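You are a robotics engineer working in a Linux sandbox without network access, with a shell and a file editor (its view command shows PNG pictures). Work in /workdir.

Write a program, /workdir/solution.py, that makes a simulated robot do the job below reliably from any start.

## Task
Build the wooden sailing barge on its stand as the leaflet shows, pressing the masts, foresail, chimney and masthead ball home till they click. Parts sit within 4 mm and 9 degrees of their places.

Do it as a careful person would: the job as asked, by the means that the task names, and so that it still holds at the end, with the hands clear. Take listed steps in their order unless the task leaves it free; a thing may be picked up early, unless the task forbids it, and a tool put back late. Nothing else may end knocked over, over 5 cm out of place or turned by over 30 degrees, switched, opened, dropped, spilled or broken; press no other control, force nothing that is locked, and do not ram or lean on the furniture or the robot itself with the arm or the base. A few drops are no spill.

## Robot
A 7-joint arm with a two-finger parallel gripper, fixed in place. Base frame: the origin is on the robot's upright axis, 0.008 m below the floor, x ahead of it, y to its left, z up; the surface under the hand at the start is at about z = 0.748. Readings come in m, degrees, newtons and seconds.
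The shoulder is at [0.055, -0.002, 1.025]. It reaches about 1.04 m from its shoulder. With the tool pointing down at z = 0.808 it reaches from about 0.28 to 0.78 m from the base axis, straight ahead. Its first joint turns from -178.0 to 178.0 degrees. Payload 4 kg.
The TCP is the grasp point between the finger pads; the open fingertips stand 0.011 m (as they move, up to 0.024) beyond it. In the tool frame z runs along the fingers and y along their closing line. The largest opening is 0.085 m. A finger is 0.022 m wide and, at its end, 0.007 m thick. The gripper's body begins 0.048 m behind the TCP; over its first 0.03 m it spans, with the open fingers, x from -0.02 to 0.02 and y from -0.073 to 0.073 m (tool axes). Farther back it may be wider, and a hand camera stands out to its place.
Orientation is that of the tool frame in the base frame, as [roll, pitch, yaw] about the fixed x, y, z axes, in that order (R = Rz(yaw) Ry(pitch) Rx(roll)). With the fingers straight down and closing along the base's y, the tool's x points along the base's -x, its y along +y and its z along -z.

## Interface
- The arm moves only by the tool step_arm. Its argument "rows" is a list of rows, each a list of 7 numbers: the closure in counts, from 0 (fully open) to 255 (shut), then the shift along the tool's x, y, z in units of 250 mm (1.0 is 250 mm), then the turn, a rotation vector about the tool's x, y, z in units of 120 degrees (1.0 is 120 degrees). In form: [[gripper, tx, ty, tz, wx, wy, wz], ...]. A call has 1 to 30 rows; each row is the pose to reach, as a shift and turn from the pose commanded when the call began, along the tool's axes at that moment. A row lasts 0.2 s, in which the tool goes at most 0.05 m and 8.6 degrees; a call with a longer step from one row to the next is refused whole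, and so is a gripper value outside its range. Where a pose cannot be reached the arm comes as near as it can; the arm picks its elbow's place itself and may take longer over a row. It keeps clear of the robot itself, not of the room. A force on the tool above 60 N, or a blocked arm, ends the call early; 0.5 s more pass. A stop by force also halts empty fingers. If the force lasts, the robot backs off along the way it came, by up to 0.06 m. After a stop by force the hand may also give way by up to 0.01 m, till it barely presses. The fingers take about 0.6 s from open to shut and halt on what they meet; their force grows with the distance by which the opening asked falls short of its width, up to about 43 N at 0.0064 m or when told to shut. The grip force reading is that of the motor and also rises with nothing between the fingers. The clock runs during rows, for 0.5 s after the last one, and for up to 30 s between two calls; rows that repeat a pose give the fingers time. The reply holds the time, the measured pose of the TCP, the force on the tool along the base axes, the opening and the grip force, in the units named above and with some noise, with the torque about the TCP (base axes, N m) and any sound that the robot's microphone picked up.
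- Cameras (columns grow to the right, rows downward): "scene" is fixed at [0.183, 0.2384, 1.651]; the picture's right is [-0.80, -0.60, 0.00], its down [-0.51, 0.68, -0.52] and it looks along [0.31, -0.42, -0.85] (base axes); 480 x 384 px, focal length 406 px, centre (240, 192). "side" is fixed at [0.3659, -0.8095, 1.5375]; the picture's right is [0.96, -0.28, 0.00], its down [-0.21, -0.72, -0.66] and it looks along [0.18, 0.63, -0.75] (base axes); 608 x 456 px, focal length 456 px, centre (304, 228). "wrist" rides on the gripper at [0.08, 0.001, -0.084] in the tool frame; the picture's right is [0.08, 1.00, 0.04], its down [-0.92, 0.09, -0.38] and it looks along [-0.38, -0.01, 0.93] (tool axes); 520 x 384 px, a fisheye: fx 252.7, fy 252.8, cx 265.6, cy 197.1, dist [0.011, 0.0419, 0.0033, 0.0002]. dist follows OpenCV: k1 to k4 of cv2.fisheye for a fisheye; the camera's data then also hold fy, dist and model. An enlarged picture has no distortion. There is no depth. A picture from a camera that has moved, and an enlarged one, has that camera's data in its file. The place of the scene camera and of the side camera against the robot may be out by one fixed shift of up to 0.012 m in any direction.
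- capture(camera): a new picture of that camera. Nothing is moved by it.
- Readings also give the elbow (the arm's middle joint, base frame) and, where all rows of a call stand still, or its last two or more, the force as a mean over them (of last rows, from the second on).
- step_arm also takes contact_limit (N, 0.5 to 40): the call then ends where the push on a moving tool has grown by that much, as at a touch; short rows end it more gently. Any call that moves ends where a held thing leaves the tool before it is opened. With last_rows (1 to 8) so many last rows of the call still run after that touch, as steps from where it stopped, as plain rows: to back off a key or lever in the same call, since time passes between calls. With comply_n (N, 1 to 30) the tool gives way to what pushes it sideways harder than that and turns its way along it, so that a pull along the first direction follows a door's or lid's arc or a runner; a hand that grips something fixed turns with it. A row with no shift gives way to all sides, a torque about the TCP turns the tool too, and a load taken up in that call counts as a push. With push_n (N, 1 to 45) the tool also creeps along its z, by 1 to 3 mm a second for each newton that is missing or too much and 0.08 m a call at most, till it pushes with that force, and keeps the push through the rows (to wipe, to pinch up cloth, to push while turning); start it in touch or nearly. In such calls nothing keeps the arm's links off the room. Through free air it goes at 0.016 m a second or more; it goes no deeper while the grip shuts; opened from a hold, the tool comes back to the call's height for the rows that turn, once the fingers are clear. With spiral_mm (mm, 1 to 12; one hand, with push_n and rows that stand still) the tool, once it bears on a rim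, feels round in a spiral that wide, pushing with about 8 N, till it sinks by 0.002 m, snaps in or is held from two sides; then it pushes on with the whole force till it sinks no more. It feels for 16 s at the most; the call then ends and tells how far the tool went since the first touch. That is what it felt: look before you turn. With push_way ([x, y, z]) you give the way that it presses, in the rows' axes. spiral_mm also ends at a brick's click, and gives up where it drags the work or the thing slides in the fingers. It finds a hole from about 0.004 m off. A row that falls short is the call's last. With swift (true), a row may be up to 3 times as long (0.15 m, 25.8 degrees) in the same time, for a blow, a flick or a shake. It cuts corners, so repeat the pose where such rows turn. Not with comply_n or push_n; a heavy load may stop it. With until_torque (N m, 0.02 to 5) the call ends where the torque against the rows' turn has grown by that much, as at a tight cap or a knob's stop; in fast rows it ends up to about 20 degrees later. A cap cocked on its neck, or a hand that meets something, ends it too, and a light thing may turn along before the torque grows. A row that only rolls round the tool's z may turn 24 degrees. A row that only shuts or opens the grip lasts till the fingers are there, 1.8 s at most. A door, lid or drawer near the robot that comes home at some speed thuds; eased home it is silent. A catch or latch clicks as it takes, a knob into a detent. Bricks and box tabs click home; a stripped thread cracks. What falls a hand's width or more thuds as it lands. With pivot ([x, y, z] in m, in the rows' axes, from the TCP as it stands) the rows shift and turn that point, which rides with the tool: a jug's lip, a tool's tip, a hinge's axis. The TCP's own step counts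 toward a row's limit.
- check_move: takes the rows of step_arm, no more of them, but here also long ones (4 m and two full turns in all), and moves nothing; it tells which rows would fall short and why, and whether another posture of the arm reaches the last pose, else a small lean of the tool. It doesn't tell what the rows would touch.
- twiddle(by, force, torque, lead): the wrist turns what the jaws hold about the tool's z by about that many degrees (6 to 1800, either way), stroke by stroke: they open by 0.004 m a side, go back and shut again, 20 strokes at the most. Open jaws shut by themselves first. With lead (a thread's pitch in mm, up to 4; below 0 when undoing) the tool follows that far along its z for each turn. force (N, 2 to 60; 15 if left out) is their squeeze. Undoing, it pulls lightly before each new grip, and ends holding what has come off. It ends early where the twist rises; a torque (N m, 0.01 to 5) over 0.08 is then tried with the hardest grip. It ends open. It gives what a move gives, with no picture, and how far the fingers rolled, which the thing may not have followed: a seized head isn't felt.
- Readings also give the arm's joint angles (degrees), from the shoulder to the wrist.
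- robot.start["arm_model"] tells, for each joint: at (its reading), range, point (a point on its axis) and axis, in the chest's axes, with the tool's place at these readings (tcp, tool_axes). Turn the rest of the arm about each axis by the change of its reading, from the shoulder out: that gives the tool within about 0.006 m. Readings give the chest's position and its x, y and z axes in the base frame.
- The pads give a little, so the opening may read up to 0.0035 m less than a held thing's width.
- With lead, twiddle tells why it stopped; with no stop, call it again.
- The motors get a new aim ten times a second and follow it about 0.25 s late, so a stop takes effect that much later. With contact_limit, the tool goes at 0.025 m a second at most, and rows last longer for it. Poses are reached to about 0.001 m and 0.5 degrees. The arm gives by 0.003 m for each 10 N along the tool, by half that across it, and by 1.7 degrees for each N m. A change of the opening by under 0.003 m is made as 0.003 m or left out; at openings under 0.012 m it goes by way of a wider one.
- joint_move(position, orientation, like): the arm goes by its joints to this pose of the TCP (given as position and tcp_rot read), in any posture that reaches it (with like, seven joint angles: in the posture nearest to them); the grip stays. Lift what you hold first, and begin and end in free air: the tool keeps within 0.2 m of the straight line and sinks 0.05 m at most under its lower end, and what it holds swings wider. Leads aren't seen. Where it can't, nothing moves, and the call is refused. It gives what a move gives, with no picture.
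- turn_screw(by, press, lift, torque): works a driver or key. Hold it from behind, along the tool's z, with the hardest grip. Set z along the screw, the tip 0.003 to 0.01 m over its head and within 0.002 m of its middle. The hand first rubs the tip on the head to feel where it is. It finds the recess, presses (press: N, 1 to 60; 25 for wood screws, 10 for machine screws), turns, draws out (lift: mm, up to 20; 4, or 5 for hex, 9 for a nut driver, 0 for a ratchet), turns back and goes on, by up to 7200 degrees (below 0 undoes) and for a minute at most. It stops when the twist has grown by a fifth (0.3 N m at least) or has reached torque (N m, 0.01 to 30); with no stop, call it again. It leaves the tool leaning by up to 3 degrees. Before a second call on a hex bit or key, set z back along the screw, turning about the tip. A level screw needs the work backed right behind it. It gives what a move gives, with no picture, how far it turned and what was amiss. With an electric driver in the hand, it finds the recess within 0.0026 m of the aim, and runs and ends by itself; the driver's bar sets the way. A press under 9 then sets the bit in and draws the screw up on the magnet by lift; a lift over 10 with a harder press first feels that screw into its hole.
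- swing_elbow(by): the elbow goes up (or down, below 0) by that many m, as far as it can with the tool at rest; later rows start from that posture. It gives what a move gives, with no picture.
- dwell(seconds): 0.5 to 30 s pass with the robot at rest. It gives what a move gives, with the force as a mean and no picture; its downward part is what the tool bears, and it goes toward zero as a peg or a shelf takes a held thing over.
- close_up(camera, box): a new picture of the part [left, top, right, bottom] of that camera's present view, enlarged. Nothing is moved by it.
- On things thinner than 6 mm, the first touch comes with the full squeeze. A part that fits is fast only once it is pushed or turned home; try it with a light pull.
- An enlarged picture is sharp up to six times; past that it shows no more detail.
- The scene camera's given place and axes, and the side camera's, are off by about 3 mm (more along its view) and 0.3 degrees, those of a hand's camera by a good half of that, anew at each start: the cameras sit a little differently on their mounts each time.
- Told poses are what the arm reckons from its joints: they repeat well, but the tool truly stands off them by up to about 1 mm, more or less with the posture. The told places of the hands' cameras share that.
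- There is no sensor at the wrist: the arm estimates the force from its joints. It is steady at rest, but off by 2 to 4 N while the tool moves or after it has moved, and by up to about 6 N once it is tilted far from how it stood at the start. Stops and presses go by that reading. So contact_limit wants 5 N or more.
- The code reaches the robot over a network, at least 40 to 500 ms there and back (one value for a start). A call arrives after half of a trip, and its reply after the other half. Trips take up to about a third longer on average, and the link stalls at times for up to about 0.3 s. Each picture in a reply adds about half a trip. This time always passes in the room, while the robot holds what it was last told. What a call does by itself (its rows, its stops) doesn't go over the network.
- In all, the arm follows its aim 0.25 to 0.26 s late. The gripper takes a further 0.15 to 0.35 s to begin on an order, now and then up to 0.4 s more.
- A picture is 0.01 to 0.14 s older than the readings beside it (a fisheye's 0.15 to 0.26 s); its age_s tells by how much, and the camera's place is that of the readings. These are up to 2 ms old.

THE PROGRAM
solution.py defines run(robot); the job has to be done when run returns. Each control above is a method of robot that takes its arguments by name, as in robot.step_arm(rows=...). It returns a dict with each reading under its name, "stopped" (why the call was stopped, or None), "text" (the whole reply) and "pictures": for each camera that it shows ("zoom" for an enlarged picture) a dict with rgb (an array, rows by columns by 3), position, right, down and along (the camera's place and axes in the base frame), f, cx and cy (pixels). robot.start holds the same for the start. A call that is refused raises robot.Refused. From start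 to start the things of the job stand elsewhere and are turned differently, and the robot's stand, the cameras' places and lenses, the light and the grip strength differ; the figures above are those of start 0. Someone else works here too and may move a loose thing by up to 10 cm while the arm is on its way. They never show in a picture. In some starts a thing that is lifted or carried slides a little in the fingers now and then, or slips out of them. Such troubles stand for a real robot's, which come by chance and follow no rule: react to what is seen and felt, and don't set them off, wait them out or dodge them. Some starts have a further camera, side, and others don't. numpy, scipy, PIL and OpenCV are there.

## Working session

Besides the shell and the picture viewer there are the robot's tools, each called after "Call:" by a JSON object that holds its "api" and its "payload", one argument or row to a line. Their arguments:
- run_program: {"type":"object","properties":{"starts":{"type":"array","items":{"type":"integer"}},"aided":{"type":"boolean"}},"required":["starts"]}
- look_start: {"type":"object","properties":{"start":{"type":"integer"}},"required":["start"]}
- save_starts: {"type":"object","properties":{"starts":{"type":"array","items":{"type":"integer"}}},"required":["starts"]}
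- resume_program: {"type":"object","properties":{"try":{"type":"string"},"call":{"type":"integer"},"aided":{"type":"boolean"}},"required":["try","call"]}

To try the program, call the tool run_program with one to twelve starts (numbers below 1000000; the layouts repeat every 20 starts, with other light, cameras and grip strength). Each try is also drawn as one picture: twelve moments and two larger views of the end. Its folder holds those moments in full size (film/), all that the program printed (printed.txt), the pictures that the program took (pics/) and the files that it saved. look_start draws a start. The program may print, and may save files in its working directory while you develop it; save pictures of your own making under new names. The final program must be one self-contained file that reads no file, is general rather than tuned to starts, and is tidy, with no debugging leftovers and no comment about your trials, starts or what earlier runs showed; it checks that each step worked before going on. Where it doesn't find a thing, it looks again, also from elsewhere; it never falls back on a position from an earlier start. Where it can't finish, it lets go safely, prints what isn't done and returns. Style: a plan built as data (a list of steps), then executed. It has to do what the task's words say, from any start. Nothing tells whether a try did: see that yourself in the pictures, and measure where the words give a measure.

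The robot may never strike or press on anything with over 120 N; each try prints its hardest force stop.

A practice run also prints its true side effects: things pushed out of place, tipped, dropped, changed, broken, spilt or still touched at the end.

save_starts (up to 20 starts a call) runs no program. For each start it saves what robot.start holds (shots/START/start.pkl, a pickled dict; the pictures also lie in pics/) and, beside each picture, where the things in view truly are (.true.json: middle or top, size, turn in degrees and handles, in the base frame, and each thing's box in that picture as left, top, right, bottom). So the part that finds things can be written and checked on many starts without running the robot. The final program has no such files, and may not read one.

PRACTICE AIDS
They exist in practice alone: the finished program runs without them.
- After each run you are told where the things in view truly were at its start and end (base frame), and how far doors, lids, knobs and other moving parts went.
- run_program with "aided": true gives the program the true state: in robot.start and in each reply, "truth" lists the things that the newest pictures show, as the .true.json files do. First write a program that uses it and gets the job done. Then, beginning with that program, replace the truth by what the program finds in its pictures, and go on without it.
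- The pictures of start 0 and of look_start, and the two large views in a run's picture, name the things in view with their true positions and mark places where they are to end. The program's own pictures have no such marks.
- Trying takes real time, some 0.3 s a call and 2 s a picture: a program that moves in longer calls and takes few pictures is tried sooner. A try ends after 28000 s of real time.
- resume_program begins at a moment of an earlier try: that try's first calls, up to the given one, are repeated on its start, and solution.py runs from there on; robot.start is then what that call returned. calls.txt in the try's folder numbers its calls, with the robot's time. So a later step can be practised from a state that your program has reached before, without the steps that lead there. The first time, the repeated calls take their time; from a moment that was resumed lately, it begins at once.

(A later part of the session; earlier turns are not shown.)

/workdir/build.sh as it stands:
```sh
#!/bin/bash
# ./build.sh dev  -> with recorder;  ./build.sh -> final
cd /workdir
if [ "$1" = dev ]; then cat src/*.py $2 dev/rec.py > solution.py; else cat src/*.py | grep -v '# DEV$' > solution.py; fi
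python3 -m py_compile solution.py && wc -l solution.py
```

```bash
cd /workdir && cat src/j_build.py; cat dev/sim.py dev/rec.py dev/lg.sh dev/show.py dev/sub.py
```

```text
# ---------------------------------------------------------------- finding loose parts

TILES = [(x * way, y) for y, way in ((50, 1), (-130, -1), (-310, 1)) for x in (345, 115, -115, -345)]


def search(hand, places, slope=0.0):
    """Looks down on one place after another, till every part is accounted for."""
    bench, axes = hand.bench, hand.bench.board.pose[:3, :3]
    names, known = bench.missing(), bench.things()
    readings, views, found = [], [], []
    for place in places:
        square_on = hand.polar(pose(place, axes @ turn(Z, 90) @ DOWNWARD))[5]
        try:
            wide = hand.look(place, 150, 370, axes @ (slope, 0, -1), square_on)
        except Trouble:
            continue
        for blob in find_blobs(bench, wide, known + [part for part in found if part.score > SURE]):
            view = hand.zoom(blob.middle, max(60.0, blob.radius + 25))
            chart = EdgeChart(view, 2.0 * view.zoom_at(blob.middle))
            for close in find_blobs(bench, view, known):
                if np.linalg.norm(close.middle - blob.middle) < max(blob.radius, close.radius):
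                    readings += explain(bench, chart, close, sorted(set(names)), known, [view] + views)
        views.append(wide)
        found = choose_readings(readings, names)
        if sum(part.score > SURE for part in found) == len(names):
            break
    bench.parts += found
    LOG('search', *['%s %.2f %s %d %s;' % (p.name[:9], p.score, bench.local(p.middle()).round(), angle(p.pose[:3, 2], Z), TRUTH(p)) for p in found], 'missing', bench.missing())  # DEV


def survey(hand):
    """Looks afresh for all the parts that lie on the table."""
    bench = hand.bench
    bench.parts = [part for part in bench.parts if part.seated or upheld(bench, part)]
    search(hand, bench.at(at_height(TILES, WATER)))


def locate(hand, name):
    """A loose part of this name; if none is known, the table is searched again, also from other sides."""
    bench = hand.bench
    for offset, slope in (((0, 0), 0), ((60, -60), 0.4), ((-60, 40), -0.4)):
        if not bench.loose(name):
            places = [bench.last_loss, *bench.at(at_height(np.add(TILES, offset), WATER))]
            search(hand, sorted(places, key=lambda place: np.linalg.norm(place - bench.last_loss)), slope)
    if not bench.loose(name):
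        raise Lost("it is not to be found")
    return max(bench.loose(name), key=lambda part: (upheld(bench, part), part.score))


def upheld(bench, part):
    """Whether a part is on the boat or in a holder, rather than lying on the board or the table."""
    return bench.height(part.cloud()).min() > 6 or (part.name in HOLDERS and part.pose[2, 2] > 0.97)


def recognise(bench, part, views):
    """Fits a loose part afresh to close pictures; it may turn out to lie otherwise than was thought."""
    blockers = bench.blockers(part)
    T = fit_pose(part.shape, part.pose, views, trust((3, 3, 0.7), 3), (5.0, 3.0, 1.5, 0.8), pivot=np.zeros(3), blockers=blockers)
    readings = [Thing(part.name, part.shape, T, agreement(part.shape, T, views, blockers))]
    if not upheld(bench, part) or readings[0].score < LIKELY:
        readings = [fit_lying(bench, part.name, part.pose, views, blockers)]
        chart = EdgeChart(views[0], 2.0 * views[0].zoom_at(part.middle()))
        for blob in find_blobs(bench, views[0], bench.things(part)):
            if np.linalg.norm(blob.middle - part.middle()) < blob.radius + 25:
                readings += explain(bench, chart, blob, [part.name], bench.things(part), views, 0)
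    best = max(readings, key=lambda reading: reading.score)
    LOG('recognise', part.name, len(views), 'score', best.score, 'moved', best.middle() - part.middle(), 'axis %.1f' % angle(best.pose[:3, 2], part.pose[:3, 2]), 'up', best.pose[2, :3], 'other', max([0.] + [r.score for r in readings if angle(r.pose[:3, 2], best.pose[:3, 2]) > 20]), 'vs truth', TRUTH(best))  # DEV
    SHOW('recognise', views, best)  # DEV
    if best.score < LIKELY:
        bench.forget(part)
        raise Trouble("it is no longer where it was")
    part.pose, part.score = best.pose, best.score


# ---------------------------------------------------------------- taking and putting down

def approach(hand, part, seat, wait):
    """Looks at a part from two sides and ends with the hand just short of it; returns the move to make."""
    half = min(part.shape.radius + 18, 85)
    hand.set_fingers(FULL_OPENING)
    bore, outward = part.pose[:3, 2] * (X + Y), unit((part.middle() - hand.shoulder) * (X + Y))
    slope = 0.5 * outward if np.linalg.norm(bore) < 0.8 else 0.7 * bore * np.sign(bore @ outward)
    aside = hand.look(part.middle(), half, 150 + half, slope - Z)
    recognise(hand.bench, part, [aside])
    move, _ = plan_move(hand, part, seat, wait=wait)
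    for _ in range(3):
        hand.travel(move.start @ move.grasp @ pose((0, 0, -STANDOFF)))
        recognise(hand.bench, part, [hand.zoom(part.middle(), half), aside])
        move, _ = plan_move(hand, part, seat, move.start @ move.grasp, wait)
        shift, swing = apart(move.start @ move.grasp @ pose((0, 0, -STANDOFF)), hand.aim)
        if shift < 15 and swing < 20:
            return move
    hand.travel(move.start @ move.grasp @ pose((0, 0, -STANDOFF)))
    return move


def take(hand, part, seat, wait=False):
    move = approach(hand, part, seat, wait)
    tool = move.start @ move.grasp
    LOG('take', part.name, 'cost', move.cost, 'width', move.width, 'opening', move.opening, 'polar', hand.polar(tool).round(), 'put', hand.polar(move.goal @ move.grasp).round(), 'axis', move.grasp[:3, 1].round(1), 'tip', apply(move.grasp, (0, 0, fingertip(move.width))).round())  # DEV
    hand.set_fingers(move.opening)
    hand.move(tool @ pose((0, 0, -30)))
    if not hand.touch_down(tool, 2.0):
        hand.move(tool @ pose((0, 0, -STANDOFF)))
        raise Trouble("the fingers met something on their way")
    hand.set_fingers(0)
    if abs(hand.opening + 0.4 - move.width) > min(3.0, 0.6 * move.width):
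        let_go(hand, move.opening)
        raise Trouble("the fingers did not close on it squarely")
    hold = inverse(hand.tool) @ move.start
    pinch = apply(hold @ move.grasp, (0, 0, fingertip(move.width) - 6))
    hold = turned_about(hold, pinch, turn_onto(hold[:3, :3] @ move.grasp[:3, 1], Y))
    hand.held, hand.hold, hand.width = part, shifted(hold, -pinch[1] * Y), move.width
    hand.move(shifted(hand.aim, max(LIFT, KIT[part.name].lead + HOVER) * Z), 12)
    check_hold(hand, hand.zoom(part.middle(), min(part.shape.radius + 12, 70)))


def check_hold(hand, view):
    """Measures how the part sits in the fingers, where it may have slid."""
    part, axes, pinch = hand.held, hand.tool[:3, :3], hand.pinch()
    shape, before = part.shape, hand.tool @ hand.hold
    pivot, blockers = apply(inverse(before), pinch), hand.bench.blockers(part)
    firm = trust((0.7, 0.4, 0.7), (0.5, 2, 0.5), axes) + trust((99, 99, 0.1), 99, turn_onto(Z, pinch - view.eye))
    fits = [fit_pose(shape, before, [view], firm, reaches, pivot=pivot, blockers=blockers) for reaches in ((1, 0.6), (2.5, 1.2, 0.6))]
    score, T = max(((edge_support(shape, T, [view], blockers), T) for T in fits), key=lambda fit: fit[0])
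    first = score  # DEV
    if score < 0.8:
        chart = EdgeChart(view, 1.2 * view.zoom_at(pinch))
        slides = np.array(list(itertools.product(np.arange(-8, 9), [0], np.arange(-4, 13)))) @ axes.T
        trials = [chart.best_shift(shape, turned_about(before, pinch, turn(axes[:, 1], swing)), slides)
                  for swing in range(-42, 43, 6)]
        fits = [(score + 0.04, T)]
        for _, T in sorted(trials, key=lambda trial: -trial[0])[:5] + fits:
            T = fit_pose(shape, T, [view], trust((5, 0.5, 5), (0.7, 15, 0.7), axes), (2.0, 1.5, 1.0, 0.6),
                         anchor=before, pivot=pivot, blockers=blockers)
            fits.append((edge_support(shape, T, [view], blockers) - apart(T, before)[1] / 400, T))
        score, T = max(fits, key=lambda fit: fit[0])
    LOG('hold', part.name, first, score, 'slid', (apply(T, pivot) - pinch) @ axes, 'turned', turn_vector(T[:3, :3] @ before[:3, :3].T) @ axes, 'vs truth', TRUTH(Thing(part.name, shape, T)))  # DEV
    SHOW('hold', [view], Thing(part.name, shape, T, score))  # DEV
    if score < 0.35:
        raise Trouble("it does not sit in the fingers as it should")
    part.pose, hand.hold = T, inverse(hand.tool) @ T


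def let_go(hand, opening):
    hand.held = None
    hand.set_fingers(opening)
    hand.move(hand.aim @ pose((0, 0, -STANDOFF)), 15)


def put_down(hand, move):
    tool = move.goal @ inverse(hand.hold)
    hand.travel(shifted(tool, LIFT * Z))
    hand.touch_down(shifted(tool, -2 * Z), 3.5)
    let_go(hand, move.release)


def free_hand(hand):
    """Puts down whatever is still held: on a face that it can rest on, or else just as it hangs."""
    part = hand.held
    if part:
        stops = stopovers(hand, part)
        move = cheapest([Reach(hand, part, np.concatenate([alike(part.name, T) for T in stops]))])
        move = move or cheapest([Reach(hand, part, lying_poses(hand, part, [part.pose[:3, :3]]))])
        if move is None:
            raise Lost("it cannot be put down")
        put_down(hand, move)


# ---------------------------------------------------------------- seating

def track_boat(bench, step, view):
    """The hull lies loose on its stand: shifts the whole boat to where a picture shows a step's host."""
    host, place, axes = bench.host(step), np.multiply(step.place, bench.scale), bench.hull.pose[:3, :3]
    prior = trust((2, 1, 0.03), (0.03, 0.03, 0.15) if host is bench.hull else 0.5, axes)
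    blockers = bench.blockers(host, bench.board)
    fits = []
    for slide in (0, -2.5, 2.5):
        T = fit_pose(host.shape, shifted(host.pose, slide * axes[:, 0]), [view], prior, (2.0, 1.2, 0.6), host.pose, place,
                     2000, blockers)
        fits.append((edge_support(host.shape, T, [view], blockers) - 0.01 * abs(slide), T))
    support, T = max(fits, key=lambda fit: fit[0])
    shift = (apply(T, place) - apply(host.pose, place)) * (X + Y)
    LOG('host', host.name, np.array([f[0] for f in fits]), shift, 'boat', bench.local(bench.hull.pose[:3, 3] + shift))  # DEV
    for thing in bench.boat() if support > LIKELY else ():
        thing.pose = shifted(thing.pose, shift)


def line_up(hand, step, variant):
    """Brings the held part just over its seat, by sight."""
    bench, part = hand.bench, hand.held
    above = pose((0, 0, KIT[step.part].lead * bench.scale + HOVER)) @ variant
    hand.travel(shifted(bench.seat(step) @ above, 2 * HOVER * Z) @ inverse(hand.hold))
    for _ in range(4):
        view = hand.zoom(part.pose[:3, 3] - HOVER * Z, np.clip(part.shape.radius + 15, 38, 58))
        check_hold(hand, view)
        track_boat(bench, step, view)
        shift, swing = apart(bench.seat(step) @ above, part.pose)
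        LOG('line_up', part.pose[:3, 3] - (bench.seat(step) @ above)[:3, 3], swing)  # DEV
        if shift < 1.5 and swing < 1.5:
            break
        hand.move(bench.seat(step) @ above @ inverse(hand.hold), contact_limit=8)


def insert(hand, step, variant, feel):
    """Slides the held part down to its seat, feeling round for the way in if asked; tells whether it got there."""
    tool = hand.bench.seat(step) @ variant @ inverse(hand.hold)
    aim, near = shifted(tool, -1.5 * Z), 5.5 if step.clicks else 3.5
    arrived = hand.touch_down(aim, near)
    if not arrived and feel:
        hand.press(9, spiral_mm=3)
        arrived = hand.touch_down(shifted(hand.aim, (aim - hand.aim)[2, 3] * Z), near)
    LOG('insert', step.part, 'off', (hand.tool - tool)[:3, 3])  # DEV
    if not arrived:
        hand.move(shifted(hand.aim, ((tool - hand.aim)[2, 3] + KIT[step.part].lead + 2 * HOVER) * Z), 8)
    return arrived


def press_home(hand):
    for force in (18, 30, 45):
        if not hand.clicked:
            hand.press(force)


def push_home(hand, part):
    """Presses a part that stands on its seat with the shut fingertips."""
    move = cheapest([Reach(hand, part, part.pose[None], pushes_of(part.shape))])
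    if move is None:
        raise Lost("there is no room to press it home")
    tool = part.pose @ move.grasp
    hand.travel(shifted(tool, 2 * HOVER * Z))
    hand.set_fingers(0)
    hand.touch_down(shifted(tool, -4 * Z), 8.0)
    press_home(hand)
    hand.move(shifted(tool, 3 * HOVER * Z), 8)
    hand.set_fingers(FULL_OPENING)


def sits(hand, part, step, variant):
    """Whether a part shows on its seat; in doubt it is looked at from a second side."""
    bench, shape = hand.bench, part.shape
    half = min(shape.radius + 25, 85)
    views = [hand.zoom(part.middle(), half)]
    while True:
        track_boat(bench, step, views[-1])
        seat, blockers = bench.seat(step) @ variant, bench.blockers(part)
        prior = trust((0.3, 0.3, 3) if len(views) == 1 else 3, 3)
        fits = [fit_pose(shape, T, views, prior, reaches, anchor=seat, pivot=np.zeros(3), blockers=blockers)
                for T, reaches in ((seat, (1.2, 0.8)), (part.pose, (3, 1.5, 0.8)), (shifted(seat, 5 * Z), (3, 1.5, 0.8)))]
        part.pose = max(fits, key=lambda T: agreement(shape, T, views, blockers) - apart(T, seat)[0] / 100)
        part.score = agreement(shape, part.pose, views, blockers)
        shift, swing = apart(part.pose, seat)
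        LOG('inspect', part.name, len(views), part.score, (inverse(seat) @ part.pose)[:3, 3], turn_vector((inverse(seat) @ part.pose)[:3, :3]))  # DEV
        SHOW('inspect', views[::-1], part)  # DEV
        if part.score > LIKELY and shift < 2.5 + step.clicks and swing < 7:
            part.pose = seat
            return True
        if len(views) > 1:
            return False
        aslant = np.sign((views[0].eye - part.middle()) @ bench.hull.pose[:3, 0]) * 0.4
        views.append(hand.look(part.middle(), half, 150 + half, bench.hull.pose[:3, :3] @ (aslant, 0.9, -1)))


# ---------------------------------------------------------------- working through the plan

def in_the_way(bench, part):
    """Whether a loose part lies where the growing boat would cover it or shut it in."""
    x, y, _ = bench.local(part.cloud()).T
    return part.name not in HOLDERS and ((x > -225) & (x < 185) & (y > -62)).any()


def set_aside(hand, step):
    """One go at taking a step's part out of the boat's way; tells whether it is clear now."""
    part = next((part for part in hand.bench.loose(step.part) if in_the_way(hand.bench, part)), None)
    if part:
        take(hand, part, hand.bench.seat(step), wait=True)
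        put_down(hand, plan_move(hand, part, hand.bench.seat(step), wait=True)[0])
    return True


def fit_part(hand, step):
    """One go at a step; tells whether the part is seated, rather than put down for a new grasp."""
    bench, part = hand.bench, locate(hand, step.part)
    take(hand, part, bench.seat(step))
    for feel in (False, False, True):
        move, final = plan_move(hand, part, bench.seat(step))
        if not final:
            put_down(hand, move)
            return False
        variant, hand.clicked = inverse(bench.seat(step)) @ move.goal, False
        line_up(hand, step, variant)
        if insert(hand, step, variant, feel):
            break
    else:
        raise Trouble("it does not go onto its seat")
    if step.clicks and np.linalg.norm((hand.pinch() - part.pose[:3, 3])[:2]) < 10:
        press_home(hand)
    let_go(hand, move.release)
    hand.set_fingers(FULL_OPENING)
    for _ in range(3):
        if not sits(hand, part, step, variant) and not (step.clicks and hand.clicked):
            raise Trouble("it did not stay on its seat")
        if hand.clicked or not step.clicks:
            part.pose, part.seated = bench.seat(step) @ variant, True
            return True
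        push_home(hand, part)
    raise Lost("it does not click home")


def carry_out(hand, action, step):
    """Repeats an action till it has worked, with a fresh look at the table when it keeps failing."""
    failures = 0
    for _ in range(12):
        try:
            free_hand(hand)
            if failures % 3 == 2:
                failures += 1
                survey(hand)
            if action(hand, step):
                return
        except Lost:
            raise
        except (Trouble, hand.robot.Refused) as trouble:
            LOG('TROUBLE', step.part, trouble); print('TROUBLE', step.part, trouble)  # DEV
            failures += 1
            if failures > 8:
                raise Lost(trouble) from trouble
    raise Lost("no grasp leads to its seat")


def run(robot):
    hand, to_do = Hand(robot), list(PLAN)
    try:
        find_hull(hand)
        DEVINIT(hand)  # DEV
        survey(hand)
        for step in PLAN:
            with contextlib.suppress(Lost):
                carry_out(hand, set_aside, step)
        while to_do:
            LOG('STEP', to_do[0].part)  # DEV
            carry_out(hand, fit_part, to_do[0])
            to_do.pop(0)
        print("The barge is built.")
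    except (Trouble, robot.Refused) as trouble:
        print("Stopped at the %s: %s." % (to_do[0].part, trouble))
        print("Not done: %s." % ", ".join(step.part for step in to_do))
    if hand.bench:
        with contextlib.suppress(Trouble, robot.Refused):
            free_hand(hand)
            hand.travel(hand.from_polar([hand.polar(hand.aim)[0], 400, hand.bench.table + 300, 0, 0, 0])[0])
# offline kinematic simulation with perfect perception: sim.py first last [v]
exec(open('/workdir/dev/lib.py').read())
LAY=pickle.load(open('/workdir/dev/layouts.pkl','rb')); VERB=len(sys.argv)>3
class FR:
    Refused=type('Refused',(Exception,),{})
    def __init__(s,st): s.start=st
def mk(seed):
    rng=np.random.default_rng(seed); T,k,tr=LAY[seed%40]; st=pickle.load(open(f'/workdir/shots/{seed%40}/start.pkl','rb'))
    h=Hand(FR(st))
    if seed>=40: T=pose(T[:3,3]+rng.uniform(-1,1,3)*(12,60,5),turn(Z,rng.uniform(-4,4))@T[:3,:3])
    b=h.bench=Bench(T,round(k,2)); b.expect_masts()
    ts=[t for t in tr if t['name']=='topsail'][0]
    for name in ['topsail']+[n for n in b.missing() if n!='topsail']:
        sh=b.shapes[name]; R=rest_turns(name); up=max(R,key=lambda r:r[2,2]); side=min(R,key=lambda r:abs(r[2,2]))
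        for it in range(500):
            if 'lee' in name: r=R[rng.choice([0,1,2,3],p=[.25,.05,.3,.4])]
            elif name=='chimney': r=side
            elif name in('barrel','windlass'): r=side if rng.random()<.15 else up
            elif name=='rudder': r=R[rng.choice([0,0,4,5])] if rng.random()<.3 else up
            else: r=up
            p=b.at((rng.uniform(-400,400),rng.uniform(-330,-65),0)); yaw=rng.uniform(0,360)
            if name=='topsail':
                p=apply(T@inverse(LAY[seed%40][0]),np.array(ts['centre'])*1000)+rng.normal(size=3)*it
                if seed<40: yaw=ts['yaw']
            P=pose(p,turn(Z,yaw)@r)@pose(-sh.middle); P=shifted(P,-b.height(apply(P,sh.corners)).min()*Z); t=Thing(name,sh,P,1.)
            ob=np.concatenate([q.cloud() for q in b.things(b.board)]+[b.fixtures[b.fixtures[:,2]>b.water+3]])
            if cKDTree(ob[:,:2]).query(t.cloud()[:,:2])[0].min()>(3 if name=='topsail' else 14) and np.linalg.norm(p[:2])>345: break
        b.parts.append(t)
    h.aim=h.tool=h.from_polar([0,400,b.table+300,0,0,0])[0]; h.joints=np.zeros(7)
    return h
def _follow(s,poses,**o):
    s.aim=s.tool=poses[-1]; s.opening=FULL_OPENING*(1-s.closure/255)
    if s.closure==255: s.opening=max(0,s.want-0.4)
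    if 'push_n' in o: s.clicked=s.clicked or not s.held or np.random.random()<.15
    return True
Arm.follow=_follow
Hand.zoom=lambda s,*a:None
def recognise(*a): pass
def track_boat(*a): pass
def survey(*a): pass
def check_hold(*a): pass
def sits(hand,part,step,variant): part.pose=hand.bench.seat(step)@variant; return True
_ap=approach
def approach(hand,*a):
    m=_ap(hand,*a); hand.want=m.width; COST.append((a[0].name,m.cost)); return m
_pd=put_down
def put_down(hand,move):
    p=hand.held; _pd(hand,move); p.pose=move.goal
_LOG=LOG
def LOG(*a):
    if VERB and a[0] in('take',): _LOG(*a)
def one(seed):
    global COST,h
    COST=[]; h=mk(seed); t=time.time(); bad=[]; slow=[]
    for action in (set_aside,fit_part):
        for step in PLAN:
            t1=time.time()
            try:
                for k in range(5):
                    if action(h,step): break
                else: raise Trouble('loop')
            except Trouble as e:
                import traceback; tb=traceback.extract_tb(e.__traceback__)
                p=h.held or h.bench.loose(step.part)[0]
                bad.append('%s/%s: %s @%s up%s at%s'%(action.__name__[:3],step.part,str(e)[9:25],'>'.join(x.name for x in tb[2:]),p.pose[2,:3].round(1),h.bench.local(p.pose[:3,3]).round())); h.held=None
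                h.aim=h.tool=h.from_polar([0,400,h.bench.table+300,0,0,0])[0]
                if action is fit_part: p.pose=h.bench.seat(step); p.seated=True
            if time.time()-t1>25: slow.append('%s %.0fs'%(step.part[:8],time.time()-t1))
    print(seed,'takes',len(COST),'%.0fs'%(time.time()-t),[(n[:6],round(float(c),1)) for n,c in COST if c>4],slow,*bad,flush=True)
if __name__=='__main__':
    for seed in range(int(sys.argv[1]),int(sys.argv[2])+1): one(seed)


# ---------------------------------------------------------------- DEV: recorder
import pickle as _pk, time as _time, traceback as _tb
_LOG = []
def LOG(*a):
    if not _LOG: _LOG.append(open('log.txt', 'w'))
    with np.printoptions(precision=2, suppress=True, linewidth=200):
        print(*[('%.2f' % x if isinstance(x, (float, np.floating)) else x) for x in a], file=_LOG[0], flush=True)
_TN = {'port leeboard': 'leeboard', 'starboard leeboard': 'leeboard', 'barrel': 'toy barrel', 'chimney': 'stove chimney'}
_DEV = {}
def TRUTH(p):
    t = _DEV.get('truth') or []
    t = t['things'] if isinstance(t, dict) else t
    c = [np.array(x['centre']) * 1000 for x in t if x['name'] == _TN.get(p.name, p.name)]
    return min((p.middle() - x for x in c), key=np.linalg.norm).round(1) if c else ''
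def SHOW(tag, views, p):
    b = _DEV['b'].bench
    _pk.dump((tag, _DEV['rec'].n, [v.n for v in views], p.name, p.pose, p.score, [(q.name, q.pose, q.seated) for q in b.parts]), _DEV['show']); _DEV['show'].flush()
def DEVINIT(b):
    _DEV.update(b=b, show=open('show.pkl', 'wb'))
    _pk.dump((b.bench.hull.pose, b.bench.scale, b.mount), open('cal.pkl', 'wb'))
    LOG('hull', b.bench.hull.pose[:3, 3], 'scale %.4f' % b.bench.scale, 'mount', b.mount[:3, 3])
_zoom = Hand.zoom
def _z(self, *a):
    v = _zoom(self, *a); v.n = _DEV['rec'].n; return v
Hand.zoom = _z
class Rec:
    def __init__(s, robot):
        s._r = robot; s.start = robot.start; s.Refused = robot.Refused; s.n = 0; _DEV['rec'] = s
        s.f = open('rec.pkl', 'wb'); s.dump('start', {}, robot.start)
    def dump(s, name, kw, r):
        r = dict(r)
        if 'pictures' in r:
            r['pictures'] = {k: dict(v, rgb=cv2.imencode('.png', np.asarray(v['rgb']), [cv2.IMWRITE_PNG_COMPRESSION, 1])[1]) for k, v in r['pictures'].items()}
        _pk.dump((name, kw, r), s.f); s.f.flush()
    def __getattr__(s, name):
        def call(**kw):
            try: r = getattr(s._r, name)(**kw)
            except s.Refused as e:
                LOG('REFUSED', name, e); raise
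            s.n += 1; s.dump(name, kw, r)
            if r.get('truth'): _DEV['truth'] = r['truth']
            extra = [l for l in r['text'].split('\n') if l.split(':')[0] not in ('t', 'position', 'tcp_rot', 'force', 'torque', 'opening', 'gripper_force', 'joint angles', 'elbow', 'chest position', 'chest axes', "joints allow a turn about the tool's z of")]
            if 'position' in r: LOG('  #%d' % s.n, name, len(kw.get('rows', ())), {k: v for k, v in kw.items() if k not in ('rows', 'like', 'position', 'orientation', 'push_way')} or '', 't', r['t'], np.array(r['position']) * 1000, 'F', r['force'], 'op %.1f' % (r['opening'] * 1000), 'j', [round(j) for j in r['joint angles']], *extra)
            else: LOG('  #%d' % s.n, name)
            return r
        return call
_run = run
def run(robot):
    t = _time.time(); c = _time.process_time(); rec = Rec(robot)
    try: _run(rec)
    except Exception: print(_tb.format_exc()[-900:]); LOG(_tb.format_exc())
    print('calls', rec.n, 'real %.0f cpu %.0f' % (_time.time() - t, _time.process_time() - c))
#!/bin/bash
# lg.sh run 'from-regex' nlines [nth]
awk -v p="$2" -v n="${4:-1}" '$0~p{c++} c>=n' /workdir/runs/$1/log.txt | head -${3:-40} | sed -e 's/np.float64(\([0-9.]*\))/\1/g' -e 's/; the commanded pose.*//' -e 's/the force on the tool changed by as much as was asked/touch/' -e "s/{'contact_limit': \([0-9]*\)}/cl\1/" -e 's/mean force: /mF/' -e 's/step_arm/sa/' -e 's/  */ /g' -e 's/\[ /[/g' -e 's/, /,/g'| cut -c1-260
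# show.py run from to [cols] [size]  : overlays of SHOW records with call numbers in range
exec(open('/workdir/dev/lib.py').read())
d='/workdir/runs/'+sys.argv[1]; T,k,m=pickle.load(open(d+'/cal.pkl','rb')); b=Bench(T,k); rec=loadrec(d)
S=[]; f=open(d+'/show.pkl','rb')
while True:
    try: S.append(pickle.load(f))
    except Exception: break
a,e=int(sys.argv[2]),int(sys.argv[3]); V=recviews(rec,m,range(a,e+1)); ims=[]
for n,v in V.items():
    im=v.rgb.copy(); t=str(n)
    for tag,no,vs,name,P,score,parts in S:
        if vs[0]==n: draw(b.shapes[name],P,v,im,most=300,r=14); t+=' %s %.2f'%(tag[:5],score)
    cv2.putText(im,t,(4,26),0,.9,(0,0,0),5); cv2.putText(im,t,(4,26),0,.9,(255,255,255),2); ims.append(im)
mont(ims,cols=int(sys.argv[4]) if len(sys.argv)>4 else 4,size=int(sys.argv[5]) if len(sys.argv)>5 else 330)
def sub(f,a,b,n=1):
    f='/workdir/'+f; s=open(f).read(); assert a in s,(f,a); assert n is None or s.count(a)==n,(f,a,s.count(a)); open(f,'w').write(s.replace(a,b))
def between(f,a,b,new):
    f='/workdir/'+f; s=open(f).read(); i=s.index(a); j=s.index(b,i+1) if b else len(s); open(f,'w').write(s[:i]+new+s[j:])
```

```bash
cd /workdir && ./build.sh dev && df -h /workdir | tail -1 && du -sh runs && ls runs
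```

```text
1802 solution.py
/dev/vda        252G  2.6G   79G   4% /
1022M	runs
002_start1
003_start0
004_start0
006_start0
007_start0
007_start1
008_start0
008_start1
008_start2
008_start8
009_start0
010_start0
010_start1
010_start2
010_start3
011_start0
011_start1
011_start2
011_start3
```

Call:
{"api": "run_program", "payload": {
  "starts": [4,5,6,7],
  "aided": true
}}

```text
start 4: the program ran to its end; ended at 1147 s after 749 calls; force stops 0; side effects: none; picture: runs/012_start4/film.png
truly, at the start (base frame, m): rudder middle [0.557, 0.13, 0.772], turned -100.0 degrees; leeboard middle [0.593, 0.24, 0.758], turned 18.0 degrees; leeboard middle [0.407, -0.156, 0.746], turned -47.0 degrees; deck cabin middle [0.49, 0.07, 0.765], turned 169.0 degrees; long hatch cover middle [0.47, -0.064, 0.764], turned 158.0 degrees; toy barrel middle [0.407, 0.064, 0.752], turned 32.0 degrees; toy barrel middle [0.566, -0.329, 0.761], turned 50.0 degrees; toy barrel middle [0.61, -0.251, 0.761], turned 145.0 degrees; toy barrel middle [0.514, 0.004, 0.761], turned -23.0 degrees; short hatch cover middle [0.371, -0.256, 0.755], turned -15.0 degrees; lifebuoy middle [0.576, -0.419, 0.746], turned -106.0 degrees; windlass middle [0.479, -0.221, 0.759], turned -11.0 degrees; topsail middle [0.687, 0.218, 0.764], turned 53.0 degrees; stove chimney middle [0.448, 0.234, 0.748], turned 21.0 degrees; small mast middle [0.755, 0.201, 0.801], turned -92.0 degrees; main mast middle [0.74, -0.323, 0.835], turned -92.0 degrees
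truly, at the end (base frame, m): rudder middle [0.661, 0.099, 0.792], turned -88.0 degrees; leeboard middle [0.623, -0.057, 0.793], turned -89.0 degrees; leeboard middle [0.707, -0.055, 0.793], turned -89.0 degrees; deck cabin middle [0.663, 0.015, 0.815], turned -88.0 degrees; long hatch cover middle [0.665, -0.057, 0.814], turned 91.0 degrees; toy barrel middle [0.665, -0.046, 0.826], turned -46.0 degrees; toy barrel middle [0.665, -0.069, 0.826], turned 78.0 degrees; toy barrel middle [0.666, -0.091, 0.826], turned 113.0 degrees; toy barrel middle [0.664, -0.023, 0.826], turned -21.0 degrees; short hatch cover middle [0.667, -0.155, 0.813], turned 92.0 degrees; lifebuoy middle [0.668, -0.156, 0.82], turned 56.0 degrees; windlass middle [0.669, -0.192, 0.809], turned -89.0 degrees; topsail middle [0.689, 0.221, 0.764], turned 53.0 degrees; stove chimney middle [0.663, 0.015, 0.834], turned 53.0 degrees; small mast middle [0.757, 0.204, 0.801], turned -92.0 degrees; main mast middle [0.823, -0.356, 0.757], turned -129.0 degrees
TROUBLE main mast it does not go onto its seat
TROUBLE main mast it is no longer where it was
Stopped at the main mast: it is not to be found.
Not done: main mast, small mast, topsail, masthead ball.
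calls 749 real 1510 cpu 130

start 5: the program ran to its end; ended at 1041 s after 650 calls; force stops 0; side effects: none; picture: runs/012_start5/film.png
truly, at the start (base frame, m): rudder middle [0.57, 0.086, 0.77], turned 114.0 degrees; leeboard middle [0.495, 0.099, 0.751], turned 51.0 degrees; leeboard middle [0.655, -0.363, 0.757], turned 27.0 degrees; deck cabin middle [0.533, 0.251, 0.76], turned 0.0 degrees; long hatch cover middle [0.393, -0.182, 0.754], turned 83.0 degrees; toy barrel middle [0.63, -0.005, 0.76], turned 50.0 degrees; toy barrel middle [0.494, -0.065, 0.751], turned 98.0 degrees; toy barrel middle [0.456, -0.122, 0.751], turned 122.0 degrees; toy barrel middle [0.531, -0.36, 0.751], turned -9.0 degrees; short hatch cover middle [0.541, -0.182, 0.762], turned 15.0 degrees; lifebuoy middle [0.6, -0.211, 0.754], turned -155.0 degrees; windlass middle [0.584, -0.462, 0.75], turned -113.0 degrees; topsail middle [0.696, 0.134, 0.762], turned 40.0 degrees; stove chimney middle [0.476, 0.196, 0.747], turned 0.0 degrees; small mast middle [0.764, 0.183, 0.799], turned -84.0 degrees; main mast middle [0.82, -0.325, 0.832], turned -84.0 degrees
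truly, at the end (base frame, m): rudder middle [0.699, 0.086, 0.791], turned -84.0 degrees; leeboard middle [0.674, -0.069, 0.791], turned -84.0 degrees; leeboard middle [0.756, -0.059, 0.791], turned -84.0 degrees; deck cabin middle [0.708, 0.005, 0.813], turned -84.0 degrees; long hatch cover middle [0.716, -0.065, 0.811], turned -84.0 degrees; toy barrel middle [0.712, -0.032, 0.824], turned 123.0 degrees; toy barrel middle [0.719, -0.098, 0.824], turned 129.0 degrees; toy barrel middle [0.715, -0.054, 0.824], turned 111.0 degrees; toy barrel middle [0.717, -0.076, 0.824], turned 71.0 degrees; short hatch cover middle [0.726, -0.161, 0.811], turned -84.0 degrees; lifebuoy middle [0.726, -0.161, 0.818], turned 6.0 degrees; windlass middle [0.73, -0.197, 0.807], turned -84.0 degrees; topsail middle [0.419, -0.329, 0.754], turned 45.0 degrees; stove chimney middle [0.708, 0.005, 0.831], turned 23.0 degrees; small mast middle [0.763, 0.191, 0.799], turned -84.0 degrees; main mast middle [0.818, -0.317, 0.832], turned -84.0 degrees
TROUBLE barrel the fingers did not close on it squarely
TROUBLE barrel it is no longer where it was
TROUBLE chimney there is no room to grasp it
TROUBLE main mast it is no longer where it was
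Stopped at the main mast: it is not to be found.
Not done: main mast, small mast, topsail, masthead ball.
calls 650 real 1255 cpu 130

start 6: the program ran to its end; ended at 1056 s after 566 calls; force stops 0; side effects: none; picture: runs/012_start6/film.png
truly, at the start (base frame, m): rudder middle [0.619, 0.151, 0.768], turned 12.0 degrees; leeboard middle [0.595, 0.069, 0.76], turned 9.0 degrees; leeboard middle [0.454, -0.385, 0.756], turned -14.0 degrees; deck cabin middle [0.511, 0.059, 0.767], turned 158.0 degrees; long hatch cover middle [0.448, -0.199, 0.763], turned 156.0 degrees; toy barrel middle [0.402, -0.111, 0.754], turned 49.0 degrees; toy barrel middle [0.415, -0.047, 0.754], turned 71.0 degrees; toy barrel middle [0.494, -0.337, 0.763], turned -44.0 degrees; toy barrel middle [0.533, -0.333, 0.763], turned -102.0 degrees; short hatch cover middle [0.592, -0.384, 0.765], turned -53.0 degrees; lifebuoy middle [0.472, -0.493, 0.748], turned -10.0 degrees; windlass middle [0.565, -0.446, 0.761], turned -56.0 degrees; topsail middle [0.686, 0.083, 0.766], turned 148.0 degrees; stove chimney middle [0.456, 0.182, 0.75], turned 65.0 degrees; small mast middle [0.76, 0.124, 0.803], turned -91.0 degrees; main mast middle [0.75, -0.401, 0.837], turned -91.0 degrees
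truly, at the end (base frame, m): rudder middle [0.642, 0.066, 0.795], turned -85.0 degrees; leeboard middle [0.612, -0.092, 0.795], turned -85.0 degrees; leeboard middle [0.696, -0.085, 0.795], turned -85.0 degrees; deck cabin middle [0.648, -0.018, 0.818], turned -85.0 degrees; long hatch cover middle [0.654, -0.09, 0.816], turned 95.0 degrees; toy barrel middle [0.655, -0.102, 0.829], turned -169.0 degrees; toy barrel middle [0.657, -0.125, 0.829], turned 115.0 degrees; toy barrel middle [0.651, -0.057, 0.829], turned 9.0 degrees; toy barrel middle [0.653, -0.079, 0.829], turned 122.0 degrees; short hatch cover middle [0.661, -0.189, 0.816], turned -85.0 degrees; lifebuoy middle [0.662, -0.19, 0.822], turned -159.0 degrees; windlass middle [0.664, -0.225, 0.811], turned -85.0 degrees; topsail middle [0.341, -0.423, 0.757], turned 45.0 degrees; stove chimney middle [0.648, -0.018, 0.836], turned 19.0 degrees; small mast middle [0.76, 0.124, 0.803], turned -91.0 degrees; main mast middle [0.75, -0.401, 0.837], turned -91.0 degrees
TROUBLE barrel the fingers did not close on it squarely
TROUBLE barrel it is no longer where it was
TROUBLE foresail it did not stay on its seat
TROUBLE foresail it is no longer where it was
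TROUBLE foresail there is no room to grasp it
TROUBLE foresail there is no room to grasp it
TROUBLE foresail there is no room to grasp it
TROUBLE foresail there is no room to grasp it
TROUBLE foresail there is no room to grasp it
Stopped at the foresail: there is no room to grasp it.
Not done: foresail, main mast, small mast, topsail, masthead ball.
calls 566 real 1333 cpu 192

start 7: the program ran to its end; ended at 1211 s after 644 calls; force stops 0; side effects: none; picture: runs/012_start7/film.png
truly, at the start (base frame, m): rudder middle [0.536, 0.317, 0.778], turned 53.0 degrees; leeboard middle [0.57, 0.399, 0.758], turned -123.0 degrees; leeboard middle [0.561, -0.225, 0.765], turned 11.0 degrees; deck cabin middle [0.386, 0.216, 0.764], turned -36.0 degrees; long hatch cover middle [0.509, 0.082, 0.771], turned 104.0 degrees; toy barrel middle [0.584, 0.147, 0.768], turned -151.0 degrees; toy barrel middle [0.553, -0.124, 0.768], turned 70.0 degrees; toy barrel middle [0.468, 0.163, 0.759], turned -165.0 degrees; toy barrel middle [0.503, -0.012, 0.768], turned 177.0 degrees; short hatch cover middle [0.49, -0.31, 0.766], turned -13.0 degrees; lifebuoy middle [0.538, -0.064, 0.762], turned 4.0 degrees; windlass middle [0.496, -0.16, 0.766], turned 22.0 degrees; topsail middle [0.682, 0.292, 0.77], turned -155.0 degrees; stove chimney middle [0.627, 0.338, 0.764], turned -129.0 degrees; small mast middle [0.774, 0.295, 0.807], turned -93.0 degrees; main mast middle [0.748, -0.226, 0.842], turned -93.0 degrees
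truly, at the end (base frame, m): rudder middle [0.689, 0.21, 0.799], turned -92.0 degrees; leeboard middle [0.641, 0.058, 0.799], turned -92.0 degrees; leeboard middle [0.725, 0.055, 0.799], turned -92.0 degrees; deck cabin middle [0.685, 0.128, 0.822], turned -92.0 degrees; long hatch cover middle [0.683, 0.055, 0.82], turned -92.0 degrees; toy barrel middle [0.684, 0.066, 0.833], turned 6.0 degrees; toy barrel middle [0.683, 0.045, 0.833], turned 117.0 degrees; toy barrel middle [0.682, 0.022, 0.833], turned 134.0 degrees; toy barrel middle [0.685, 0.089, 0.833], turned -158.0 degrees; short hatch cover middle [0.68, -0.043, 0.82], turned -92.0 degrees; lifebuoy middle [0.68, -0.043, 0.827], turned 73.0 degrees; windlass middle [0.679, -0.08, 0.816], turned -92.0 degrees; topsail middle [0.682, 0.292, 0.77], turned -155.0 degrees; stove chimney middle [0.685, 0.128, 0.84], turned 28.0 degrees; small mast middle [0.774, 0.295, 0.807], turned -93.0 degrees; main mast middle [0.828, -0.305, 0.755], turned -123.0 degrees
TROUBLE deck cabin it is no longer where it was
TROUBLE main mast it does not go onto its seat
TROUBLE main mast it is no longer where it was
Stopped at the main mast: it is not to be found.
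Not done: main mast, small mast, topsail, masthead ball.
calls 644 real 1490 cpu 145
```

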